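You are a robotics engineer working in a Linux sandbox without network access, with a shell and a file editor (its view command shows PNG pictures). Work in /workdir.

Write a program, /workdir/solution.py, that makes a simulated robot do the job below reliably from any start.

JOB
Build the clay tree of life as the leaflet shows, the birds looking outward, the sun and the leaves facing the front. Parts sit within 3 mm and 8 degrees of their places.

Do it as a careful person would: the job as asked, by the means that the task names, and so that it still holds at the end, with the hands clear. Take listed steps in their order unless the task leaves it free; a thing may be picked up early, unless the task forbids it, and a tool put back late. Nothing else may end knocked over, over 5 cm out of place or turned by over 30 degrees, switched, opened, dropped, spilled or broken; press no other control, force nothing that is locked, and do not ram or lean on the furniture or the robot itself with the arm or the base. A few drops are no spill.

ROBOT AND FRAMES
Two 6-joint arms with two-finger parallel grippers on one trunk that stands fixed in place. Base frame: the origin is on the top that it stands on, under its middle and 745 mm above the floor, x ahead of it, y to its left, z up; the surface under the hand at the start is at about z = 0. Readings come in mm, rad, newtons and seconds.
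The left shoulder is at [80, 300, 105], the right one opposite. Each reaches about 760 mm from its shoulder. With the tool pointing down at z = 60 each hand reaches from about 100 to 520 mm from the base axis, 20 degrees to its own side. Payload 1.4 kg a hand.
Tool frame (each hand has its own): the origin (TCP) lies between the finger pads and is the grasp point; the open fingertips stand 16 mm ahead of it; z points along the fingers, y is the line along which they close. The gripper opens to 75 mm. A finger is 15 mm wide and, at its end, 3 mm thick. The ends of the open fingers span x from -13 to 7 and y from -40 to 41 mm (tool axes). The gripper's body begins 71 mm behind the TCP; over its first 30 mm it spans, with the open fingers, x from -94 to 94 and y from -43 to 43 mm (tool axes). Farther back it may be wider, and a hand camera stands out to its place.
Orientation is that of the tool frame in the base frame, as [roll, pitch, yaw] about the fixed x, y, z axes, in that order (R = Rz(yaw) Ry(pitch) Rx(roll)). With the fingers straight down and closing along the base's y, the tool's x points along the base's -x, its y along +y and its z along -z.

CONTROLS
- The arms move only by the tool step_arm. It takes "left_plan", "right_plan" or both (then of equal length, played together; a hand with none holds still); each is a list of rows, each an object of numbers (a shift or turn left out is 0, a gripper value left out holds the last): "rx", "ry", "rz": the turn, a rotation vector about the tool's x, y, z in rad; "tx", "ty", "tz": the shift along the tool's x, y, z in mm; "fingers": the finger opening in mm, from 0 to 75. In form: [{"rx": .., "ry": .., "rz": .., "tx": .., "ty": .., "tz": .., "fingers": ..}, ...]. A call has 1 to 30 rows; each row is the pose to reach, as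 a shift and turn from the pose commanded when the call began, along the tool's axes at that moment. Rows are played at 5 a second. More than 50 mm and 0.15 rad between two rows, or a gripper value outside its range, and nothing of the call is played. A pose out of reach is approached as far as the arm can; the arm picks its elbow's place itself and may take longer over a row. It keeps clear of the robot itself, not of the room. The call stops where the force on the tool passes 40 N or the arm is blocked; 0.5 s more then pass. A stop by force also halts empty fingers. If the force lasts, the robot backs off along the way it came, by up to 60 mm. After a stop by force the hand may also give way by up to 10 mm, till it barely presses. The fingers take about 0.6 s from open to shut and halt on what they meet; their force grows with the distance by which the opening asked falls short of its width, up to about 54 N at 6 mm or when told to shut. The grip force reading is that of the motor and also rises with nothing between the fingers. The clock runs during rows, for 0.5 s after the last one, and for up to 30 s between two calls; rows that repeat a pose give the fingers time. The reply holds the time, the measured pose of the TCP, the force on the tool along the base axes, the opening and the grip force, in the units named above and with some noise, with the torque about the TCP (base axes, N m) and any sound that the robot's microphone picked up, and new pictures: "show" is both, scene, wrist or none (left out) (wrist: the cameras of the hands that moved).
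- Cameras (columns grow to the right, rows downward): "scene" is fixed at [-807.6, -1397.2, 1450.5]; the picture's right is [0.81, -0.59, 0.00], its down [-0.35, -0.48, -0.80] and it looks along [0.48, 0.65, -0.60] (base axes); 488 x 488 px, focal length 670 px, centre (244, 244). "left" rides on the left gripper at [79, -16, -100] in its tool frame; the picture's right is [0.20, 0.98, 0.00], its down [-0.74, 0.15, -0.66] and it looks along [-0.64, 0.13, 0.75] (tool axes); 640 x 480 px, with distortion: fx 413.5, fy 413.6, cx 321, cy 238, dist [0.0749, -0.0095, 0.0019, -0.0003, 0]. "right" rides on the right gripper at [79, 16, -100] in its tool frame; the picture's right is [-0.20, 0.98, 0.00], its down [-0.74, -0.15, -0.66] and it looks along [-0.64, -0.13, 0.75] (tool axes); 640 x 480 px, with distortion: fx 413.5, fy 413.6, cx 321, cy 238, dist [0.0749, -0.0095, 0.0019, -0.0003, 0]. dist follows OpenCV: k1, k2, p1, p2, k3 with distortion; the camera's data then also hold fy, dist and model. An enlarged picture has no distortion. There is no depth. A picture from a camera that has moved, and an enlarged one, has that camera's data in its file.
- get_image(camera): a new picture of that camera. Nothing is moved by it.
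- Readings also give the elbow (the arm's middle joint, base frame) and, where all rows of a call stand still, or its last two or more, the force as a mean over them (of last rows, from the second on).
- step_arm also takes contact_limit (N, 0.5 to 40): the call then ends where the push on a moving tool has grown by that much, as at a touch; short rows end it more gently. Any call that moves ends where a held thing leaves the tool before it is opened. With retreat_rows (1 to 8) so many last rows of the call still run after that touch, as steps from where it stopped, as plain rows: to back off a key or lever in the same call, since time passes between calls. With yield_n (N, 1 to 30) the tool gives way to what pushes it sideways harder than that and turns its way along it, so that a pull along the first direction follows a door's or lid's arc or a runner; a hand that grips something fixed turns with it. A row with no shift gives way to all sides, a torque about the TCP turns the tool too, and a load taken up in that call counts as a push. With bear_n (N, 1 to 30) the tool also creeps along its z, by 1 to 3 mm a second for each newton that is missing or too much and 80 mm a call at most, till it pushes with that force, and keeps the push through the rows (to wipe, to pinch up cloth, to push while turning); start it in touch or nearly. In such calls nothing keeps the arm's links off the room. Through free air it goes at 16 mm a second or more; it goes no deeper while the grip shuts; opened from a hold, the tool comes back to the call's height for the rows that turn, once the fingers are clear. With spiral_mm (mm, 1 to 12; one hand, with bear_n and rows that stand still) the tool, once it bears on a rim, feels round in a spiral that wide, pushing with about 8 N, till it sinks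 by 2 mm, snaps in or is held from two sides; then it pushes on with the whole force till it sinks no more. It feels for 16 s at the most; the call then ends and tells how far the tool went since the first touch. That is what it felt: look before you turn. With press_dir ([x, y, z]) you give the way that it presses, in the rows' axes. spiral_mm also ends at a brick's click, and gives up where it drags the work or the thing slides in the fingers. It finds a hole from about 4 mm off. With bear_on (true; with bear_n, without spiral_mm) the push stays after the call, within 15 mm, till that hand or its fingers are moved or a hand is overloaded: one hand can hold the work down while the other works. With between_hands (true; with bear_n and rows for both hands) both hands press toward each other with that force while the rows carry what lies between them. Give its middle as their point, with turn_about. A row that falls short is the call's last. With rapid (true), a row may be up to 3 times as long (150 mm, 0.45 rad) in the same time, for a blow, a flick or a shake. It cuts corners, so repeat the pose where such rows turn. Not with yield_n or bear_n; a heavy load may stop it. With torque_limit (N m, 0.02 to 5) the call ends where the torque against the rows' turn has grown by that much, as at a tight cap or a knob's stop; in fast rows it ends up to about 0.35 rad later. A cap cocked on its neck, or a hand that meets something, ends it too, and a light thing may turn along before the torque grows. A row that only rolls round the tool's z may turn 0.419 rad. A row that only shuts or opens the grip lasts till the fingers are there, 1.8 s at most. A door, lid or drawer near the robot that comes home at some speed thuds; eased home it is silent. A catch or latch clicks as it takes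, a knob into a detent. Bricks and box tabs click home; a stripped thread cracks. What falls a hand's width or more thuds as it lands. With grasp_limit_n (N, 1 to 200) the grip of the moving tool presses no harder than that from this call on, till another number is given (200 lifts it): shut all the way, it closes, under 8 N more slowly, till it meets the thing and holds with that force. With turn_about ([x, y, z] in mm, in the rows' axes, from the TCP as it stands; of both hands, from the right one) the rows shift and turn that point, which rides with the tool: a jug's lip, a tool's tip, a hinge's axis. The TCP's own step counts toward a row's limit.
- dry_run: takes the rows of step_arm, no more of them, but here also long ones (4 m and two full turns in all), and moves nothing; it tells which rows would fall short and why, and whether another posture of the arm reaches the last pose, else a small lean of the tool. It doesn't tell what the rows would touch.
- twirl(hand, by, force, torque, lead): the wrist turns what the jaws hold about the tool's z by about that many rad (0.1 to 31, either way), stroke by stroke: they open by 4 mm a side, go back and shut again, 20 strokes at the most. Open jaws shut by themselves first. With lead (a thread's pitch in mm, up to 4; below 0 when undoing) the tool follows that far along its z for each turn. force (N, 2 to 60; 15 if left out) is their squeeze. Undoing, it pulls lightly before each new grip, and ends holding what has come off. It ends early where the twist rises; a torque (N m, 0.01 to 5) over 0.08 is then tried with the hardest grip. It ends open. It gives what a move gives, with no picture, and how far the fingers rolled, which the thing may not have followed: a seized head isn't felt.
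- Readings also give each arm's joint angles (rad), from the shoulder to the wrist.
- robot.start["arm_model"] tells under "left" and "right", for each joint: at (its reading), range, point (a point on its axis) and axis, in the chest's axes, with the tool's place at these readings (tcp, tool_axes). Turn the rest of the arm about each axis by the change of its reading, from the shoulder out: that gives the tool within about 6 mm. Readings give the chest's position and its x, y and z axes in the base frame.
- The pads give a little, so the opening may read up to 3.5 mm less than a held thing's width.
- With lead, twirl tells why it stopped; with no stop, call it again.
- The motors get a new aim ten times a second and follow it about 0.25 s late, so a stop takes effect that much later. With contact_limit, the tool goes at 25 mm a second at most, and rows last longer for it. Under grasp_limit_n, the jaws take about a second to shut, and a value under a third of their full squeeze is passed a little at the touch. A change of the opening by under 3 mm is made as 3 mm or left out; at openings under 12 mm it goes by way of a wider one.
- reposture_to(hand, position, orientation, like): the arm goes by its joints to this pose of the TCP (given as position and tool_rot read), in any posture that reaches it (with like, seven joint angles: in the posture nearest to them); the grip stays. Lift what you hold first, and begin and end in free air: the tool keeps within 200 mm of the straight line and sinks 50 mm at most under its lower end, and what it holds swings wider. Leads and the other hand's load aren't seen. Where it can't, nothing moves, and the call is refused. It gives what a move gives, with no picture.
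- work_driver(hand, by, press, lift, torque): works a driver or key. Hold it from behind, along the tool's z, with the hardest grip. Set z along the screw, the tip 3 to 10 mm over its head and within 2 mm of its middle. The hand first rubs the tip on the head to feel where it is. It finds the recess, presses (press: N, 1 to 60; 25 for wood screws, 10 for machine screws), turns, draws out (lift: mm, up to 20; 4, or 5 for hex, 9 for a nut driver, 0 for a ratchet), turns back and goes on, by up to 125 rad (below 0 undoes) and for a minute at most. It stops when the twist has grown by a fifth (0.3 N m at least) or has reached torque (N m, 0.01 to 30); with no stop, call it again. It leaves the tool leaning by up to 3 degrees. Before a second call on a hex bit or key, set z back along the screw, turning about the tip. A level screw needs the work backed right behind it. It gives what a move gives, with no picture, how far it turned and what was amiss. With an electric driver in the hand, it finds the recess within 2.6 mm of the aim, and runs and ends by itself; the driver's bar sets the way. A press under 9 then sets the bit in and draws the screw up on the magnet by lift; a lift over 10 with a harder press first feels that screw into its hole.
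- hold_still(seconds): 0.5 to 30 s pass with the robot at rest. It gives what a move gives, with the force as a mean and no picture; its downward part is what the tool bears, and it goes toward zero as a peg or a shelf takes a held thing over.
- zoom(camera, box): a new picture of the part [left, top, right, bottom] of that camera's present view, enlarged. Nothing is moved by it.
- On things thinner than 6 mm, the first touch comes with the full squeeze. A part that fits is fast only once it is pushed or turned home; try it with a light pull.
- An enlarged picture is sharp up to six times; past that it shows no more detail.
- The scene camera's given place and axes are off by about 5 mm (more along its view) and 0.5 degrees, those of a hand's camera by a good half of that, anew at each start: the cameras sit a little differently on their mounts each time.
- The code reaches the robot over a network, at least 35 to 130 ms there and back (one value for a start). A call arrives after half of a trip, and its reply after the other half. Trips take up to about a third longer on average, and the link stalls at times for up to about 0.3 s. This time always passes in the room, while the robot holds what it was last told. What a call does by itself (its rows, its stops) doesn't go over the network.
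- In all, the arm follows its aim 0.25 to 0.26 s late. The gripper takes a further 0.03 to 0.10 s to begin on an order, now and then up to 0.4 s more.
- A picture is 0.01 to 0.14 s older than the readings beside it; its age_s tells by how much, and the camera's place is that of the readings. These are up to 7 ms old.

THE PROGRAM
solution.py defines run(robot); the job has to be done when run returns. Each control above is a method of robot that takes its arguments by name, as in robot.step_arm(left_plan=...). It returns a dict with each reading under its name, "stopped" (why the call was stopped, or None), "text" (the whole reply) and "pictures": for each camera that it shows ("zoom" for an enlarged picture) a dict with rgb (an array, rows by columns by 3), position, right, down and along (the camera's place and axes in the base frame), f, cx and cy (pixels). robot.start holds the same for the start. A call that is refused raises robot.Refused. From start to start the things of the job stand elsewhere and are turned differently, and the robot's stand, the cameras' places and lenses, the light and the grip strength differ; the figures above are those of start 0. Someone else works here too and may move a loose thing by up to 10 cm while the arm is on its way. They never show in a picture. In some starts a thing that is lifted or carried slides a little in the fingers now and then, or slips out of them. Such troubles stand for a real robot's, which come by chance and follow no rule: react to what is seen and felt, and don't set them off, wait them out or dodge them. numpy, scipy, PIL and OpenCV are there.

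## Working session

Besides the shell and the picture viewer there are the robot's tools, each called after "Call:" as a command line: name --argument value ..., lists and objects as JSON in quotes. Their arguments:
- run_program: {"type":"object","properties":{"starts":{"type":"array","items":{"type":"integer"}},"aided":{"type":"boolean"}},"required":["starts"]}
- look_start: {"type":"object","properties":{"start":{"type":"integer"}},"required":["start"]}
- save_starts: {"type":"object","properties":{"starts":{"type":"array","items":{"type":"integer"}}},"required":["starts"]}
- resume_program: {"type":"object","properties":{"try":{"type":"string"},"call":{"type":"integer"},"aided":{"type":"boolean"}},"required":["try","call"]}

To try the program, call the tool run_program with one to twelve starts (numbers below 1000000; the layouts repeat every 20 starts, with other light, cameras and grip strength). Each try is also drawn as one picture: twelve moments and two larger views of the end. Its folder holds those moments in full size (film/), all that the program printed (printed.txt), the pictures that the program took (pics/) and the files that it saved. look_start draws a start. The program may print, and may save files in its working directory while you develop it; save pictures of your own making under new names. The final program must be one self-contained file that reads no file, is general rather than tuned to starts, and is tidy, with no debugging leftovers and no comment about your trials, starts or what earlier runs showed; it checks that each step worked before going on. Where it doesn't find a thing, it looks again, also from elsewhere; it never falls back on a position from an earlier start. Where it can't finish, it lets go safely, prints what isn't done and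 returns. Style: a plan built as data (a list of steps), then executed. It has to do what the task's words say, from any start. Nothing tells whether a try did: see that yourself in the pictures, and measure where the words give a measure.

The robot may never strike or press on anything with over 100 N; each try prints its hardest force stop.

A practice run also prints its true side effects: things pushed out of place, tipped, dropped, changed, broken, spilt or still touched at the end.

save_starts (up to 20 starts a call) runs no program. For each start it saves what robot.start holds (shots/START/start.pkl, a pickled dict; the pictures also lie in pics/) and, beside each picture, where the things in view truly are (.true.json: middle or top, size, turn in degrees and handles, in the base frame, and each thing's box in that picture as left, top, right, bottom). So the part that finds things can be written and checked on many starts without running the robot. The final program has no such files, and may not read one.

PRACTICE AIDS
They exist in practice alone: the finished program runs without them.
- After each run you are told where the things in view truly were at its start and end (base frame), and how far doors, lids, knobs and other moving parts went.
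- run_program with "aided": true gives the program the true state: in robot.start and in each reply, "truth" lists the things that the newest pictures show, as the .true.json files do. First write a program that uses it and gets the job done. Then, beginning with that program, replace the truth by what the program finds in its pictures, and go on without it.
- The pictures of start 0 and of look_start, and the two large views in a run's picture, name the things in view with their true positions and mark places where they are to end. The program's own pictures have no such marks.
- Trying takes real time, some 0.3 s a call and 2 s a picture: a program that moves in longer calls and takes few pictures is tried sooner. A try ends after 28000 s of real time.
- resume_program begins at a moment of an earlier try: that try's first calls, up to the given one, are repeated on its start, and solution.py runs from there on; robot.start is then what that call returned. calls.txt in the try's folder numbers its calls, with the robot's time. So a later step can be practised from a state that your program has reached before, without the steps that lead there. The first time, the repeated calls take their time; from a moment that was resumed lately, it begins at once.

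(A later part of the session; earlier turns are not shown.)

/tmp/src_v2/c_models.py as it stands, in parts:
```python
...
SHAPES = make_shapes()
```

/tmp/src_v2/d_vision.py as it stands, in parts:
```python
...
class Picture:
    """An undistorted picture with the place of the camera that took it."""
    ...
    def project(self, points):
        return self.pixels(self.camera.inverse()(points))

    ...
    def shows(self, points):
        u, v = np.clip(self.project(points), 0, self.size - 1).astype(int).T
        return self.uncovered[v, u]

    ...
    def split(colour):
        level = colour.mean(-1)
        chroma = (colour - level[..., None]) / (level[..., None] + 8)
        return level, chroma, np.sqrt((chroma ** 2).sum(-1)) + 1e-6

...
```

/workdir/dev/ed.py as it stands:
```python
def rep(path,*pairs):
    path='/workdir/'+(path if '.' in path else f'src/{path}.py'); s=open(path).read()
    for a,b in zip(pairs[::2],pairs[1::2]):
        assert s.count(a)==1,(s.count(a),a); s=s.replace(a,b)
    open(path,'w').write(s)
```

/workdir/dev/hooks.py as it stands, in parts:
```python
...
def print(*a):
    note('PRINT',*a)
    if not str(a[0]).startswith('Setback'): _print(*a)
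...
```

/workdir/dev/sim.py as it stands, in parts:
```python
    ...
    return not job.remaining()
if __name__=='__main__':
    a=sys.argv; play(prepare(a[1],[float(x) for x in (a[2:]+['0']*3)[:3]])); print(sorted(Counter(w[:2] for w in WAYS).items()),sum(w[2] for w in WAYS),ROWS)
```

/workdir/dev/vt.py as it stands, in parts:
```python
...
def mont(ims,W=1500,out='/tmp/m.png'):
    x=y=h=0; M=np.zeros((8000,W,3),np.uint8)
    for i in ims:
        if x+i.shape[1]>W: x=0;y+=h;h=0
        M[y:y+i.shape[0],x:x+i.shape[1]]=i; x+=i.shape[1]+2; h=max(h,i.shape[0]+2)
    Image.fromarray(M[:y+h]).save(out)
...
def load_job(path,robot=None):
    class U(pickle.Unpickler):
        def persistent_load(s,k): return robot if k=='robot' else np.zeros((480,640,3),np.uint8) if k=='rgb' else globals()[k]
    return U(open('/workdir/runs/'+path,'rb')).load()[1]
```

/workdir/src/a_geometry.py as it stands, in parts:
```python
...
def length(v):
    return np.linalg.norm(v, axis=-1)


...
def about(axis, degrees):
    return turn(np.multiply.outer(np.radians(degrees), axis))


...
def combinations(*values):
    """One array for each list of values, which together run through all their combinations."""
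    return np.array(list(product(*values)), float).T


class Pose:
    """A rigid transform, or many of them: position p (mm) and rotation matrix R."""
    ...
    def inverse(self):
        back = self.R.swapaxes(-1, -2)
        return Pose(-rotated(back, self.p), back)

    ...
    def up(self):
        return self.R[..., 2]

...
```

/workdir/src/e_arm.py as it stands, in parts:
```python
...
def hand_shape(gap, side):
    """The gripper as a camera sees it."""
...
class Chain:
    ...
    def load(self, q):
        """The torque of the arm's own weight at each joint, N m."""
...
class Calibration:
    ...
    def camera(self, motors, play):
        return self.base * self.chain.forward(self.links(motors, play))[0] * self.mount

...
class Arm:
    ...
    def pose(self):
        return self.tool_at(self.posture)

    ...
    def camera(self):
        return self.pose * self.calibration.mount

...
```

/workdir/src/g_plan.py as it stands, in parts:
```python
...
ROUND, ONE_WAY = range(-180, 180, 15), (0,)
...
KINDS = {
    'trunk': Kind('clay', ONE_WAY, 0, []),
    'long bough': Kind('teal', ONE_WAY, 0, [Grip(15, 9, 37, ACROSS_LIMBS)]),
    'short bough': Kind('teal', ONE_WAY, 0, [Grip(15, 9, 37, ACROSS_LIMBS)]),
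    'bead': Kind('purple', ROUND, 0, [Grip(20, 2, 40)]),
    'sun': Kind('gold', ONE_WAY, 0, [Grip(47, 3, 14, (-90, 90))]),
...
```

```bash
cd /workdir; cat > /tmp/q.py <<'E'
import pickle,glob,numpy as np
rows=[]
for f in sorted(glob.glob('/workdir/runs/018_*/fallen.pkl')):
    d=pickle.load(open(f,'rb')); T=d['truth']
    nm={'pear':'clay pear','apple':'clay apple','sun':'clay sun','leaf':'clay leaf','bird':'clay bird','bead':'trunk bead','holder':'candle holder','candle':'thin candle','pink flower':'pink clay flower','yellow flower':'yellow clay flower'}
    tr=[t for t in T if t['name']=='tree trunk'][0]
    for k,at in d['drops']:
        c=[t for t in T if t['name']==nm.get(k,k)]
        t=min(c,key=lambda t:np.hypot(*(np.array(t['centre'][:2])-at[:2]))) if c else None
        rows.append((k,f.split('/')[-2][9:],at.round(),t))
print([r[3] for r in rows if r[3] and r[3].get('tilt',0)>30][0])
import itertools
for k,g in itertools.groupby(sorted(rows,key=lambda r:r[0]),key=lambda r:r[0]):
    print(k,'; '.join(f"s{r[1]} h{r[2][2]:.0f} "+(f"{np.array(r[3]['centre']).astype(int)} t{r[3]['tilt']}" if r[3] else 'none') for r in g))
E
python3 /tmp/q.py; grep -h PRINT runs/018_*/log.txt | cut -c1-140
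```

```text
{'name': 'short bough', 'centre': [523.0, -259.0, 23.0], 'size': [213.0, 37.0, 46.0], 'yaw': -90.0, 'tilt': 122, 'foot_top_z': [-5.0, 51.0]}
apple s11 h134 none; s12 h101 none; s13 h156 none; s14 h106 [ 445 -242   22] t90; s7 h118 none; s8 h104 none
bead s11 h94 [338 462  29] t0; s12 h86 [330 461  29] t0; s13 h155 [403 287  27] t90; s14 h156 [410 275  27] t90; s15 h162 [408 298  29] t0; s7 h136 [396 369  29] t0; s8 h120 [374 408  29] t0; s9 h202 [392 189  29] t0
bird s11 h192 [364 266  18] t77; s13 h173 [ 278 -143   18] t78; s14 h297 [ 232 -102   18] t79; s15 h123 [305 319  23] t115; s7 h167 [333 257  20] t67; s8 h156 [ 293 -187   19] t70; s9 h179 [ 278 -149   18] t79
candle s11 h106 [246 462  47] t0; s12 h128 [271 454  47] t0; s13 h97 [246 461  47] t0; s14 h143 [ 303 -276   47] t0; s15 h107 [246 462  47] t0; s7 h103 [245 462  47] t0; s8 h111 [245 462  47] t0; s9 h109 [245 462  47] t0
holder s11 h100 [245 288  29] t0; s12 h124 [ 300 -217   27] t114; s13 h148 [280 272  27] t0; s14 h112 [245 288  29] t0; s15 h101 [246 289  29] t0; s7 h125 [245 289  29] t0; s8 h98 [ 330 -227   29] t0; s9 h114 [245 287  29] t0
leaf s11 h285 [305 227  15] t95; s12 h252 [317 231  15] t95; s13 h94 [330 288  37] t0; s14 h288 [339 188  15] t95; s15 h112 [330 289  37] t0; s7 h208 [377 291  15] t95; s8 h104 [330 288  37] t0; s9 h123 [331 209  15] t95
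long bough s11 h187 [472 197  26] t106; s12 h114 [527 318  22] t111; s13 h196 [460 169  26] t101; s14 h139 [433 279  27] t90; s15 h249 [537 324  20] t107; s7 h207 [435 158  26] t101; s8 h129 [526 311  22] t115; s9 h155 [446 243  35] t0
pear s11 h122 none; s12 h238 none; s14 h157 [305 240  23] t118; s8 h111 none
pink flower s11 h97 [244 346  33] t0; s12 h114 [288 325  19] t66; s14 h120 [ 340 -115   31] t0; s15 h110 [ 323 -134   19] t66; s7 h85 [ 330 -168   33] t0; s8 h88 [ 329 -168   33] t0; s9 h94 [ 330 -167   33] t0
short bough s11 h107 [ 523 -259   23] t122; s12 h103 [390 -83  33] t3; s13 h399 [219 -10  25] t114; s14 h98 [ 473 -224   32] t0; s15 h142 [ 450 -135   32] t0; s7 h61 [ 368 -132   32] t0; s8 h87 [ 460 -260   32] t0; s9 h358 [429  61  33] t88
sun s11 h193 [ 429 -188   22] t106; s12 h219 [ 393 -158   22] t105; s13 h132 [ 335 -342   47] t0; s14 h146 [ 445 -341   22] t106; s15 h135 [ 409 -253   22] t106; s7 h134 [ 367 -330   47] t0; s8 h144 [ 416 -352   22] t106; s9 h131 [ 445 -224   22] t106
yellow flower s11 h157 [ 289 -110   19] t66; s12 h166 [322 -73  19] t66; s15 h113 [ 244 -167   33] t0; s7 h132 [269 380  30] t45; s8 h104 [246 403  33] t0; s9 h143 [304 356  19] t66
[173] PRINT bird Lost('the bird is not where it was')
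[151] PRINT short bough Setback('the right arm cannot reach that far')
[130] PRINT short bough Setback('the right arm cannot reach that far')
```

```bash
cd /workdir/dev; cat > fallen.py <<'E'
from vt import *
def shape_of(n): return SHAPES[n] if isinstance(n,str) else hand_shape(n[1],n[2])
NAMES={'clay pear':'pear','clay apple':'apple','clay sun':'sun','clay leaf':'leaf','clay bird':'bird','trunk bead':'bead','candle holder':'holder','thin candle':'candle','pink clay flower':'pink flower','yellow clay flower':'yellow flower','tree trunk':'trunk'}
def load(s):
    d=pickle.load(open(f'/workdir/runs/018_start{s}/fallen.pkl','rb')); P=[]
    for e in d['pics']:
        p=Picture(e['rgb'],e['focal'],e['centre'],Pose(*e['cam'])); p.hands=[(shape_of(n),Pose(*q)) for n,q in e['hands']]; P.append(p)
    job=load_job(f'018_start{s}/state_end.pkl'); off=job.built['trunk'].pose.p-[332.5,95,9]
    truth=[(NAMES.get(t['name'],t['name']),np.array(t['centre'])+off,t['tilt']) for t in d['truth'] if NAMES.get(t['name'],t['name']) in KINDS]
    return P,job,truth,d
def top_view(P,z=0,x=(60,760),y=(-620,640),k=1):
    X_,Y_=np.meshgrid(np.arange(x[1],x[0],-1/k),np.arange(y[1],y[0],-1/k),indexing='ij'); pts=np.stack([X_,Y_,0*X_+z],-1).reshape(-1,3)
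    out=np.zeros((len(pts),3),np.uint8); best=np.zeros(len(pts))
    for p in P:
        w=p.shows(pts)*(p.camera.p[2]/length(pts-p.camera.p))**2*(p.camera.inverse()(pts)[:,2]>0); m=w>best; best[m]=w[m]
        u,v=p.project(pts[m]).astype(int).T; out[m]=p.rgb[v,u].clip(0,255)
    return out.reshape(*X_.shape,3)
if __name__=='__main__':
    ims=[]
    for s in sys.argv[1:]:
        P,job,truth,d=load(s); im=top_view(P); print(job.room.area,job.built['trunk'].pose.p)
        for x in range(100,760,100): cv2.putText(im,str(x),(0,760-x),0,.4,(255,255,0))
        for y in range(-600,640,100): cv2.putText(im,str(y),(640-y,695),0,.4,(255,255,0))
        ims.append(im)
    mont(ims,1262)
E
python3 fallen.py 8 13
```

```text
[[ 248.6  -394.75]
 [ 514.51  580.11]] [353.06  95.6   -0.  ]
[[ 228.54 -394.91]
 [ 494.48  583.85]] [333.11  95.62   0.  ]
```

View /tmp/m.png

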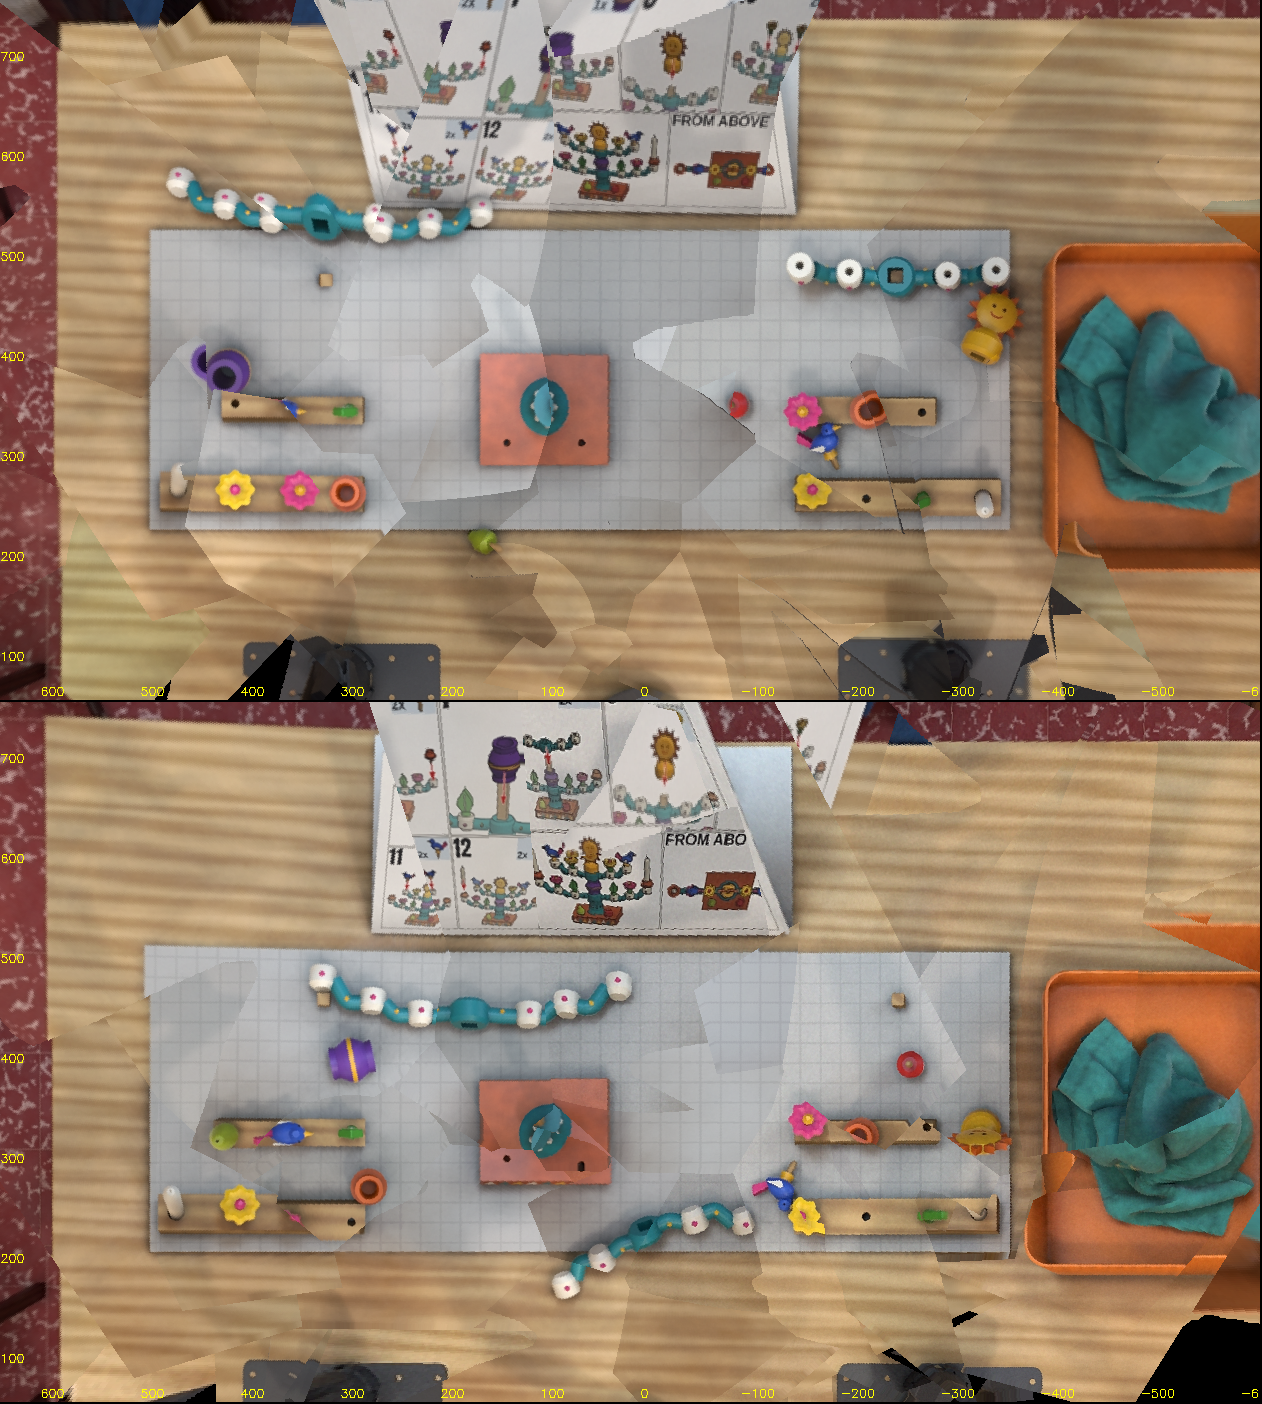

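```bash
cd /workdir/dev; PYTHONPATH=. python3 - <<'E'
from ed import rep
rep('b_mesh','''    @cached_property
    def cloud(self):''','''    @cached_property
    def middle(self):
        """The centre of gravity."""
        a, b, c = self.points[self.faces].transpose(1, 0, 2)
        return (np.cross(a, b) * c).sum(1) @ (a + b + c) / (24 * self.volume)

    @cached_property
    def cloud(self):''')
E
cat > /tmp/q.py <<'E'
import sys; sys.path.insert(0,'/workdir/dev')
from vt import *
for kind in list(KINDS)[1:]:
    shape=SHAPES[kind]
    tilt, spin = combinations(range(0, 181, 2), [0] if KINDS[kind].spins==ROUND else range(0, 360, 4))
    turns = about(Y, tilt) @ about(Z, spin); up=turns[:,2]
    low=(shape.points@up.T).min(0); h=up@shape.middle-low
    for w in (10,25):
        nb=cKDTree(up).query_ball_point(up,np.radians(w)); st=[k for k in range(len(h)) if h[k]<=h[nb[k]].min()+1e-9]
        out=[]
        for k in st:
            if all(up[k]@up[j]<.98 for j in out): out.append(k)
        print(kind,shape.middle.round(1),round(shape.volume/1000,1),w,[(int(tilt[k]),int(spin[k]),round(float(h[k]),1)) for k in out])
E
python3 /tmp/q.py
```

```text
long bough [-0.  -0.  20.4] 100.6 10 [(0, 0, 20.4), (100, 0, 18.3), (100, 180, 18.3), (180, 0, 31.6)]
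long bough [-0.  -0.  20.4] 100.6 25 [(0, 0, 20.4), (100, 0, 18.3), (100, 180, 18.3), (180, 0, 31.6)]
short bough [-0.   0.  20.5] 71.1 10 [(0, 0, 20.5), (102, 0, 18.1), (102, 180, 18.1), (180, 0, 25.5)]
short bough [-0.   0.  20.5] 71.1 25 [(0, 0, 20.5), (102, 0, 18.1), (102, 180, 18.1), (180, 0, 25.5)]
bead [ 0.  0. 20.] 24.8 10 [(0, 0, 20.0), (76, 0, 20.9), (90, 0, 21.0), (104, 0, 20.9), (180, 0, 20.0)]
bead [ 0.  0. 20.] 24.8 25 [(0, 0, 20.0), (76, 0, 20.9), (104, 0, 20.9), (180, 0, 20.0)]
sun [-0. -0. 29.] 47.2 10 [(0, 0, 29.0), (104, 8, 15.4), (104, 172, 15.4), (104, 188, 15.4), (104, 352, 15.4)]
sun [-0. -0. 29.] 47.2 25 [(0, 0, 29.0), (104, 8, 15.4), (104, 172, 15.4), (104, 188, 15.4), (104, 352, 15.4)]
bird [-0.  -0.6 16.6] 10.3 10 [(56, 256, 19.2), (56, 284, 19.2), (76, 24, 11.6), (76, 156, 11.6), (90, 0, 10.8), (90, 180, 10.8)]
bird [-0.  -0.6 16.6] 10.3 25 [(90, 0, 10.8), (90, 180, 10.8)]
pink flower [-0.   0.  17.2] 11.6 10 [(66, 0, 15.0), (180, 0, 12.4)]
pink flower [-0.   0.  17.2] 11.6 25 [(66, 0, 15.0), (180, 0, 12.4)]
yellow flower [-0.   0.  17.2] 11.6 10 [(66, 0, 15.0), (180, 0, 12.4)]
yellow flower [-0.   0.  17.2] 11.6 25 [(66, 0, 15.0), (180, 0, 12.4)]
holder [-0.   0.   9.7] 8.7 10 [(56, 0, 15.0), (110, 0, 16.1), (180, 0, 12.3)]
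holder [-0.   0.   9.7] 8.7 25 [(56, 0, 15.0), (110, 0, 16.1), (180, 0, 12.3)]
pear [-0.   0.  12.2] 9.1 10 [(90, 0, 12.1), (116, 0, 12.4)]
pear [-0.   0.  12.2] 9.1 25 [(90, 0, 12.1)]
apple [-0.  0. 12.] 10.4 10 [(90, 0, 13.1), (130, 0, 14.1), (154, 0, 14.7)]
apple [-0.  0. 12.] 10.4 25 [(90, 0, 13.1), (130, 0, 14.1)]
leaf [-0.   0.1 13.5] 4.6 10 [(76, 268, 10.3), (78, 88, 9.9), (96, 0, 5.8), (96, 180, 5.8), (118, 268, 12.6)]
leaf [-0.   0.1 13.5] 4.6 25 [(76, 268, 10.3), (78, 88, 9.9), (96, 0, 5.8), (96, 180, 5.8)]
candle [ 0.  0. 37.] 11.0 10 [(0, 0, 37.0), (90, 0, 7.0)]
candle [ 0.  0. 37.] 11.0 25 [(90, 0, 7.0)]
```

```bash
cd /workdir; wc -l src/*; ls dev runs
```

```text
   126 src/a_geometry.py
   141 src/b_mesh.py
    96 src/c_models.py
   279 src/d_vision.py
    68 src/d_zgrid.py
   351 src/e_arm.py
   211 src/f_room.py
    53 src/g_plan.py
   159 src/h_carry.py
   211 src/i_find.py
    75 src/i_sight.py
   165 src/j_work.py
   163 src/k_job.py
  2098 total
dev:
base.py
build.sh
cal_data.py
ed.py
fake.py
fallen.py
fits.py
go.sh
grid.py
hooks.py
kcal.py
kcal2.py
kin.py
lg.sh
lib0.py
lib1.py
mont.py
poses.py
r0.py
r1.py
r2.py
rect.py
refine.py
replay.py
show.py
sim.py
stub.py
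t1.py
t_find.py
t_plan.py
tab.py
vt.py
why.py
x_back.py
x_drop.py
x_dry.py
x_go.py
x_survey.py

runs:
002_start1
003_start0
004_start4
005_start0
005_start1
006_start0
006_start1
006_start2
007_start17
008_start3
009_start3
010_start10
010_start5
011_start5
012_start0
013_start0
014_start0
014_start6
015_start6
016_start20
016_start21
016_start22
016_start23
016_start24
016_start25
016_start26
016_start27
017_start28
017_start29
017_start30
017_start31
017_start32
017_start33
017_start34
017_start35
017_start36
017_start37
018_start11
018_start12
018_start13
018_start14
018_start15
018_start7
018_start8
018_start9
```

```bash
cd /workdir; cat src/a_geometry* src/b_mesh* src/c_models*
```

```text
from collections import Counter, namedtuple
from contextlib import suppress
from copy import copy
from functools import cached_property, lru_cache
from itertools import chain, islice, product

import cv2
import numpy as np
from scipy.optimize import least_squares
from scipy.spatial import cKDTree
from scipy.spatial.distance import cdist
from scipy.spatial.transform import Rotation

# --------------------------------------------------------------------------- geometry

X, Y, Z = np.eye(3)


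def length(v):
    return np.linalg.norm(v, axis=-1)


def unit(v):
    v = np.asarray(v, float)
    return v / np.maximum(length(v)[..., None], 1e-12)


def turn(vector):
    """Rotation matrix of a rotation vector, or of each of many."""
    return Rotation.from_rotvec(np.array(vector, float)).as_matrix()


def turn_vector(matrix):
    return Rotation.from_matrix(np.array(matrix)).as_rotvec()


def about(axis, degrees):
    return turn(np.multiply.outer(np.radians(degrees), axis))


def turn_onto(a, b):
    """The shortest rotation that takes direction a to direction b."""
    axis = np.cross(a, b)
    return turn(unit(axis) * np.arctan2(length(axis), np.dot(a, b)))


def angle_between(a, b):
    return np.degrees(np.arccos(np.clip((unit(a) * unit(b)).sum(-1), -1, 1)))


def wrap(value, period):
    return (value + period / 2) % period - period / 2


def rotated(matrix, vector):
    return (matrix @ np.asarray(vector, float)[..., None])[..., 0]


def in_radians(spread):
    """Three lengths and three angles, the angles in radians."""
    return np.r_[spread[:3], np.radians(spread[3:])]


def combinations(*values):
    """One array for each list of values, which together run through all their combinations."""
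    return np.array(list(product(*values)), float).T


class Pose:
    """A rigid transform, or many of them: position p (mm) and rotation matrix R."""

    def __init__(self, p=(0, 0, 0), R=np.eye(3)):
        self.p, self.R = np.array(p, float), np.array(R, float)

    @classmethod
    def from_axes(cls, p, axes):
        return cls(p, Rotation.from_matrix(np.transpose(axes)).as_matrix())

    def __mul__(self, other):
        return Pose(self.p + rotated(self.R, other.p), self.R @ other.R)

    def __call__(self, points):
        points = np.asarray(points, float)
        return points @ self.R.swapaxes(-1, -2) + (self.p[:, None] if self.p.ndim == points.ndim == 2 else self.p)

    def __getitem__(self, index):
        return Pose(self.p[index], np.broadcast_to(self.R, self.p.shape + (3,))[index])

    def inverse(self):
        back = self.R.swapaxes(-1, -2)
        return Pose(-rotated(back, self.p), back)

    def shifted(self, by):
        return Pose(self.p + by, self.R)

    def turned(self, matrix, pivot):
        return Pose(pivot + rotated(matrix, self.p - pivot), matrix @ self.R)

    def nudged(self, step, pivot):
        """Turned about a point by the rotation vector step[3:], and shifted by step[:3]."""
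        return self.turned(turn(step[3:]), pivot).shifted(step[:3])

    def step_from(self, other, point):
        """The nudge, about a point of the other pose's frame, that leads from that pose to this one."""
        return np.r_[self(point) - other(point), turn_vector(self.R @ other.R.T)]

    def towards(self, other, shares):
        return Pose(self.p + np.multiply.outer(shares, other.p - self.p),
                    turn(np.multiply.outer(shares, turn_vector(other.R @ self.R.T))) @ self.R)

    def angle_to(self, other):
        return np.degrees(length(turn_vector(other.R @ self.R.swapaxes(-1, -2))))

    @property
    def up(self):
        return self.R[..., 2]

    @property
    def yaw(self):
        return np.degrees(np.arctan2(self.R[1, 0] - self.R[0, 1], self.R[0, 0] + self.R[1, 1]))

    @property
    def tilt(self):
        return angle_between(self.up, Z)


# --------------------------------------------------------------------------- shapes of the things

COLOURS = dict(
    orange=(175, 80, 35), pink=(190, 62, 120), yellow=(200, 155, 35), green=(62, 125, 42), lime=(135, 160, 50),
    red=(175, 48, 48), blue=(52, 82, 175), purple=(88, 50, 130), teal=(38, 112, 125), white=(185, 183, 180),
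    clay=(165, 85, 58), wood=(145, 112, 68), gold=(180, 125, 28), dark=(40, 36, 34))
COLOUR_NAMES = list(COLOURS)


def skin(rings, colour):
    """Triangles over a stack of closed rings of points; colour is one name, or one for each band."""
    rings = np.asarray(rings, float)
    count, n = rings.shape[:2]
    k, i = (a.ravel() for a in np.meshgrid(np.arange(count - 1), np.arange(n), indexing='ij'))
    a, b = k * n + i, k * n + (i + 1) % n
    names = [colour] * (count - 1) if isinstance(colour, str) else colour
    paint = np.array([COLOUR_NAMES.index(name) for name in names])[k]
    return rings.reshape(-1, 3), np.r_[np.c_[a, b, b + n], np.c_[a, b + n, a + n]], np.r_[paint, paint]


def lathe(colour, sides, profile, at=(0, 0, 0), axis=Z, phase=0, petals=0):
    """A turned body. The profile runs (radius, height[, ripple]) from the bottom over the outside to the top."""
    t = (np.arange(sides) + phase) * 2 * np.pi / sides
    rings = []
    for r, z, *ripple in profile:
        r = r + sum(ripple) * np.cos(petals * t)
        rings.append(np.c_[r * np.cos(t), r * np.sin(t), np.full(sides, z)])
    return skin(np.array(rings) @ turn_onto(Z, axis).T + at, colour)


def slab(colour, corners, half, bevel, at=(0, 0, 0), mirror=False):
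    """A convex plate that faces x, with corners (y, z) running from +y over the top, and eased edges."""
    c = np.array(corners, float)
    if mirror:
        c = np.r_[c, (c * [-1, 1])[::-1]]
    out = unit(np.roll(c, -1, 0) - c) @ [[0, -1], [1, 0]]
    mitre = out + np.roll(out, 1, 0)
    inner = c - bevel * mitre / (mitre * out).sum(1, keepdims=True)
    middle = np.tile(c.mean(0), (len(c), 1))
    layers = [(middle, -half), (inner, -half), (c, bevel - half), (c, half - bevel), (inner, half), (middle, half)]
    return skin(np.array([np.c_[np.full(len(c), x), ring] for ring, x in layers]) + at, colour)


def block(colour, layers, at=(0, 0, 0)):
    """An upright bar from layers (half length in x, half length in y, cut off the corners, height)."""
    signs = np.array([(1, 1), (1, 1), (-1, 1), (-1, 1), (-1, -1), (-1, -1), (1, -1), (1, -1)])
    cuts = np.array([(0, 1), (1, 0), (1, 0), (0, 1)] * 2)
    return skin([np.c_[signs * ([a, b] - cuts * cut), np.full(8, z)] + at for a, b, cut, z in layers], colour)


def hub(colour, sides, profile, hole):
    """A turned body with a square hole through it."""
    t = np.arange(sides) * 2 * np.pi / sides
    circle = np.c_[np.cos(t), np.sin(t)]
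    square = hole * circle / np.abs(circle).max(1, keepdims=True)
    layers = [(square, profile[0][1])] + [(r * circle, z) for r, z in profile] + [(square, profile[-1][1])]
    return skin([np.c_[ring, np.full(sides, z)] for ring, z in layers + layers[:1]], colour)


def branch(colour, radius, path, sides=12):
    """A round limb along a path of (y, z)."""
    path = np.c_[np.zeros(len(path)), path]
    legs = unit(np.diff(path, axis=0))
    along = unit(np.r_[legs[:1], legs[:-1] + legs[1:], legs[-1:]])
    t = np.arange(sides)[:, None] * 2 * np.pi / sides
    rings = [p + radius * (np.cos(t) * X + np.sin(t) * np.cross(a, X)) for p, a in zip(path, along)]
    return skin([np.tile(path[0], (sides, 1))] + rings + [np.tile(path[-1], (sides, 1))], colour)


def knob(colour, at, radius):
    profile = [(0, -1), (.4, -1), (1, -.25), (1, .25), (.4, 1), (0, 1)]
    return lathe(colour, 8, np.array(profile) * radius, at)


def around(count, solid, axis=Z, centre=(0, 0, 0)):
    """Copies of a solid, evenly spaced round an axis."""
    points, faces, paint = solid
    return merge([((points - centre) @ turn(axis * 2 * np.pi * k / count).T + centre, faces, paint)
                  for k in range(count)])


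def merge(solids):
    starts = np.cumsum([0] + [len(s[0]) for s in solids])
    return (np.concatenate([s[0] for s in solids]), np.concatenate([s[1] + k for s, k in zip(solids, starts)]),
            np.concatenate([s[2] for s in solids]))


def thinned(points, spacing):
    return points[np.unique(np.floor(points / spacing), axis=0, return_index=True)[1]]


class Shape:
    """A coloured triangle mesh that knows which of its edges show from a viewpoint."""

    def __init__(self, *solids):
        self.points, faces, paint = merge(solids)
        a, b, c = self.points[faces].transpose(1, 0, 2)
        normals = np.cross(b - a, c - a)
        real = np.linalg.norm(normals, axis=1) > 1e-6
        self.faces, self.paint, self.normals = faces[real], paint[real], unit(normals[real])
        _, first, same = np.unique(self.points.round(4) + 0.0, axis=0, return_index=True, return_inverse=True)
        ends = np.sort(first[same.ravel()][self.faces[:, [0, 1, 1, 2, 2, 0]].reshape(-1, 2)], axis=1)
        order = np.lexsort(ends.T)
        pair = np.flatnonzero((ends[order[:-1]] == ends[order[1:]]).all(1))
        self.edges = ends[order[pair]]
        self.sides = np.c_[order[pair], order[pair + 1]] // 3
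        left, right = self.sides.T
        self.sharp = ((self.normals[left] * self.normals[right]).sum(1) < .6) | (self.paint[left] != self.paint[right])

    def scatter(self, count):
        """Points strewn evenly over the surface, and the face of each."""
        a, b, c = self.points[self.faces].transpose(1, 0, 2)
        area = np.cumsum(length(np.cross(b - a, c - a)))
        k = np.searchsorted(area, (np.arange(count) + .5) / count * area[-1])
        u, v = np.sort(np.outer(np.arange(count), [.754878, .569840]) % 1).T[..., None]
        return a[k] * u + b[k] * (v - u) + c[k] * (1 - v), k

    @cached_property
    def volume(self):
        a, b, c = self.points[self.faces].transpose(1, 0, 2)
        return (np.cross(a, b) * c).sum() / 6

    @cached_property
    def middle(self):
        """The centre of gravity."""
        a, b, c = self.points[self.faces].transpose(1, 0, 2)
        return (np.cross(a, b) * c).sum(1) @ (a + b + c) / (24 * self.volume)

    @cached_property
    def cloud(self):
        """Points about 3 mm apart all over the surface."""
        return thinned(np.r_[self.points, self.scatter(30000)[0]], 3)

    def facing(self, eye):
        return ((eye - self.points[self.faces[:, 0]]) * self.normals).sum(1) > 0

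    def drawn_edges(self, eye):
        front = self.facing(eye)[self.sides]
        return np.flatnonzero((front[:, 0] != front[:, 1]) | (front.all(1) & self.sharp))


RACK_TOP = 16


def hole(radius, at):
    return lathe('dark', 16, [(0, 0), (radius, 0), (radius, .05), (0, .05)], at)


def rack(radius):
    """The piece of a rack that belongs to one of its holes."""
    return Shape(block('wood', [(0, 0, 0, 0), (15, 30, 0, 0), (15, 30, 0, RACK_TOP), (0, 0, 0, RACK_TOP)]),
                 hole(radius, RACK_TOP * Z))


def peg():
    return lathe('wood', 12, [(0, -14), (2.0, -14), (3.0, -12.5), (3.0, 0), (0, 0)])


def flower(petals, heart):
    return Shape(
        peg(), lathe('green', 16, [(0, 0), (6.5, 0), (6.5, 8.2), (8.7, 12), (0, 12)]),
        lathe(petals, 48, [(0, 12), (9.4, 12, .7), (15.1, 17, 1.3), (16.2, 25, 1.5), (12.2, 27, 1.1), (5, 24.5, .4),
                           (0, 24.5)], petals=8),
        lathe(heart, 8, [(0, 24), (5.1, 24), (5.1, 26.6), (2, 29.6), (0, 29.6)]))


def socket(y, z):
    body = lathe(['white'] * 6 + ['dark'] * 2, 20, [(0, -20.8), (8.2, -20.8), (12.5, -15.8), (12.5, -2), (11, 0),
                                                    (4.3, 0), (3.3, -1), (3.3, -15), (0, -15)], (0, y, z))
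    return merge([body, knob('pink', (11.8, y, z - 10), 2.8), knob('pink', (-11.8, y, z - 10), 2.8)])


def bough(sockets, limbs, dots):
    half = [socket(y, z) for y, z in sockets] + [branch('teal', 7.3, path) for path in limbs]
    half += [knob('yellow', (x, y, z), 2.3) for y, z in dots for x in (-6.8, 6.8)]
    return Shape(hub('teal', 24, [(16, 0), (19, 4), (19, 18), (16, 22)], 7.45), around(2, merge(half)))


def make_shapes():
    return {
        'peg rack': rack(3.5),
        'candle rack': rack(8),
        'trunk': Shape(
            block('clay', [(0, 0, 0, 0), (52.4, 65, 0, 0), (52.4, 65, 0, 22), (0, 0, 0, 22)], (-2.5, 0, 0)),
            hole(3.4, (-34, 40, 22)), hole(3.4, (-34, -40, 22)),
            *[slab(colour, [(6.3, 4.3), (0, 17.2), (-6.3, 4.3)], .1, .01, (-54.9, 13.85 * (4 - k), 0))
              for k, colour in enumerate(['white', 'teal', 'yellow'] * 3)],
            lathe('teal', 24, [(0, 22), (28, 22), (18, 37), (16, 46), (21, 60), (0, 60)]),
            around(10, knob('white', (0, 18.2, 43.2), 2.85)),
            block('wood', [(7, 7, 1.2, 60), (7, 7, 1.2, 161), (5.8, 5.8, 1.2, 162), (0, 0, 0, 162)])),
        'long bough': bough([(55, 22), (100, 32), (148, 52)],
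                            [[(17, 11), (45, 10)], [(65, 10), (77.7, 10), (88.5, 20.2)],
                             [(110, 20), (123.8, 20.4), (136, 40)]], [(30, 12), (77.7, 11), (124, 21)]),
        'short bough': bough([(50, 28), (94, 46)],
                             [[(17, 11), (27.6, 10.5), (38.5, 16)], [(60, 16), (72, 16.3), (82.3, 34)]],
                             [(27.7, 12), (72, 17)]),
        'bead': Shape(lathe(['purple'] * 3 + ['gold'] + ['purple'] * 5, 24, [
            (10.5, 0), (16, 0), (14.7, 5.5), (21, 18), (21, 22), (14.7, 34.5), (16, 40), (10.5, 40), (10.5, 20),
            (10.5, 0)])),
        'sun': Shape(
            lathe('gold', 20, [(0, 0), (15.5, 0), (19, 4), (19, 17.3), (15.5, 21.7), (7.3, 28.3), (0, 28.3)]),
            lathe('gold', 24, [(0, -7.5), (10, -6.6), (20.1, -4), (20.1, 4), (10, 6.6), (0, 7.5)], (0, 0, 47.2), X),
            around(12, block('orange', [(2.9, 4.7, 0, 66), (2.9, .1, 0, 76), (0, 0, 0, 76)]), X, (0, 0, 47.2)),
            *[lathe('dark', 12, [(0, -7.3), (2, -7.3), (2, 7.3), (0, 7.3)], (0, y, 51.1), X) for y in (5.4, -5.4)]),
        'holder': Shape(peg(), lathe('orange', 24, [
            (0, 0), (6.5, 0), (9.1, 3.0), (17, 8), (17, 10), (12, 10), (12.5, 22), (9, 22), (7.4, 19.2), (7.4, 9),
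            (0, 9)])),
        'candle': Shape(lathe('white', 16, [(0, 0), (6.0, 0), (7, 1.0), (7, 70.5), (3, 76.5), (0, 76.5)]),
                        lathe('white', 6, [(0, 76.5), (.7, 76.5), (.7, 83.5), (0, 83.5)])),
        'pink flower': flower('pink', 'yellow'),
        'yellow flower': flower('yellow', 'pink'),
        'pear': Shape(peg(), lathe('lime', 16, [(0, 0), (6.0, 0), (12.1, 7.0), (12.1, 15.7), (7.1, 23.6), (5.2, 29),
                                                (2.5, 30), (0, 30)]),
                      lathe('dark', 6, [(0, 30), (1, 30), (1, 34), (0, 34)])),
        'apple': Shape(peg(), lathe('red', 16, [(0, 0), (6.1, 0), (13, 7.0), (13.1, 18.3), (8.1, 24.4), (0, 24.4)]),
                       lathe('dark', 6, [(0, 24.4), (1, 24.4), (1, 27.8), (0, 27.8)])),
        'leaf': Shape(
            peg(), lathe('green', 16, [(0, 0), (7, 0), (6, 6), (0, 6)]),
            slab('green', [(4.3, 5), (11.2, 15.9), (11.8, 18.3), (10.6, 20.5), (.7, 34.8), (-.8, 34.8), (-8.8, 23),
                           (-10.5, 18.2), (-9.8, 13.1), (-4.4, 5)], 3.7, .8),
            slab('white', [(.75, 6.1), (.75, 29.3), (-.75, 29.3), (-.75, 6.1)], 4.2, .01)),
        'bird': Shape(
            peg(), lathe('yellow', 16, [(0, 0), (7, 0), (5.4, 8), (0, 8)]),
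            lathe('blue', 16, [(0, -15), (4.6, -15), (8.3, -11), (10, -5), (10, 0), (9.2, 5), (6.5, 11), (3.4, 17),
                               (0, 17)], (0, 0, 16.2), unit([0, 10, -2])),
            lathe('blue', 12, [(0, -6.6), (2.9, -6.6), (7.1, -1.9), (7.1, 1.9), (2.9, 6.6), (0, 6.6)], (0, -12.1, 29.1)),
            lathe('yellow', 8, [(0, 0), (2.6, 0), (.4, 7.3), (0, 7.3)], (0, -19, 29.1), -Y),
            slab('pink', [(16, 14.6), (27.9, 24.2), (22, 32.9), (11.7, 20.2)], 2.8, .2),
            *[slab('white', [(11.8, 17.2), (-4.3, 18.7), (-5.8, 16.5), (-3.7, 13.1), (-.6, 11.7)], .9, .2, (x, 0, 0))
              for x in (9.9, -9.9)],
            *[knob('dark', (x, -14.2, 31.2), 1.15) for x in (6.5, -6.5)]),
    }


SHAPES = make_shapes()
```

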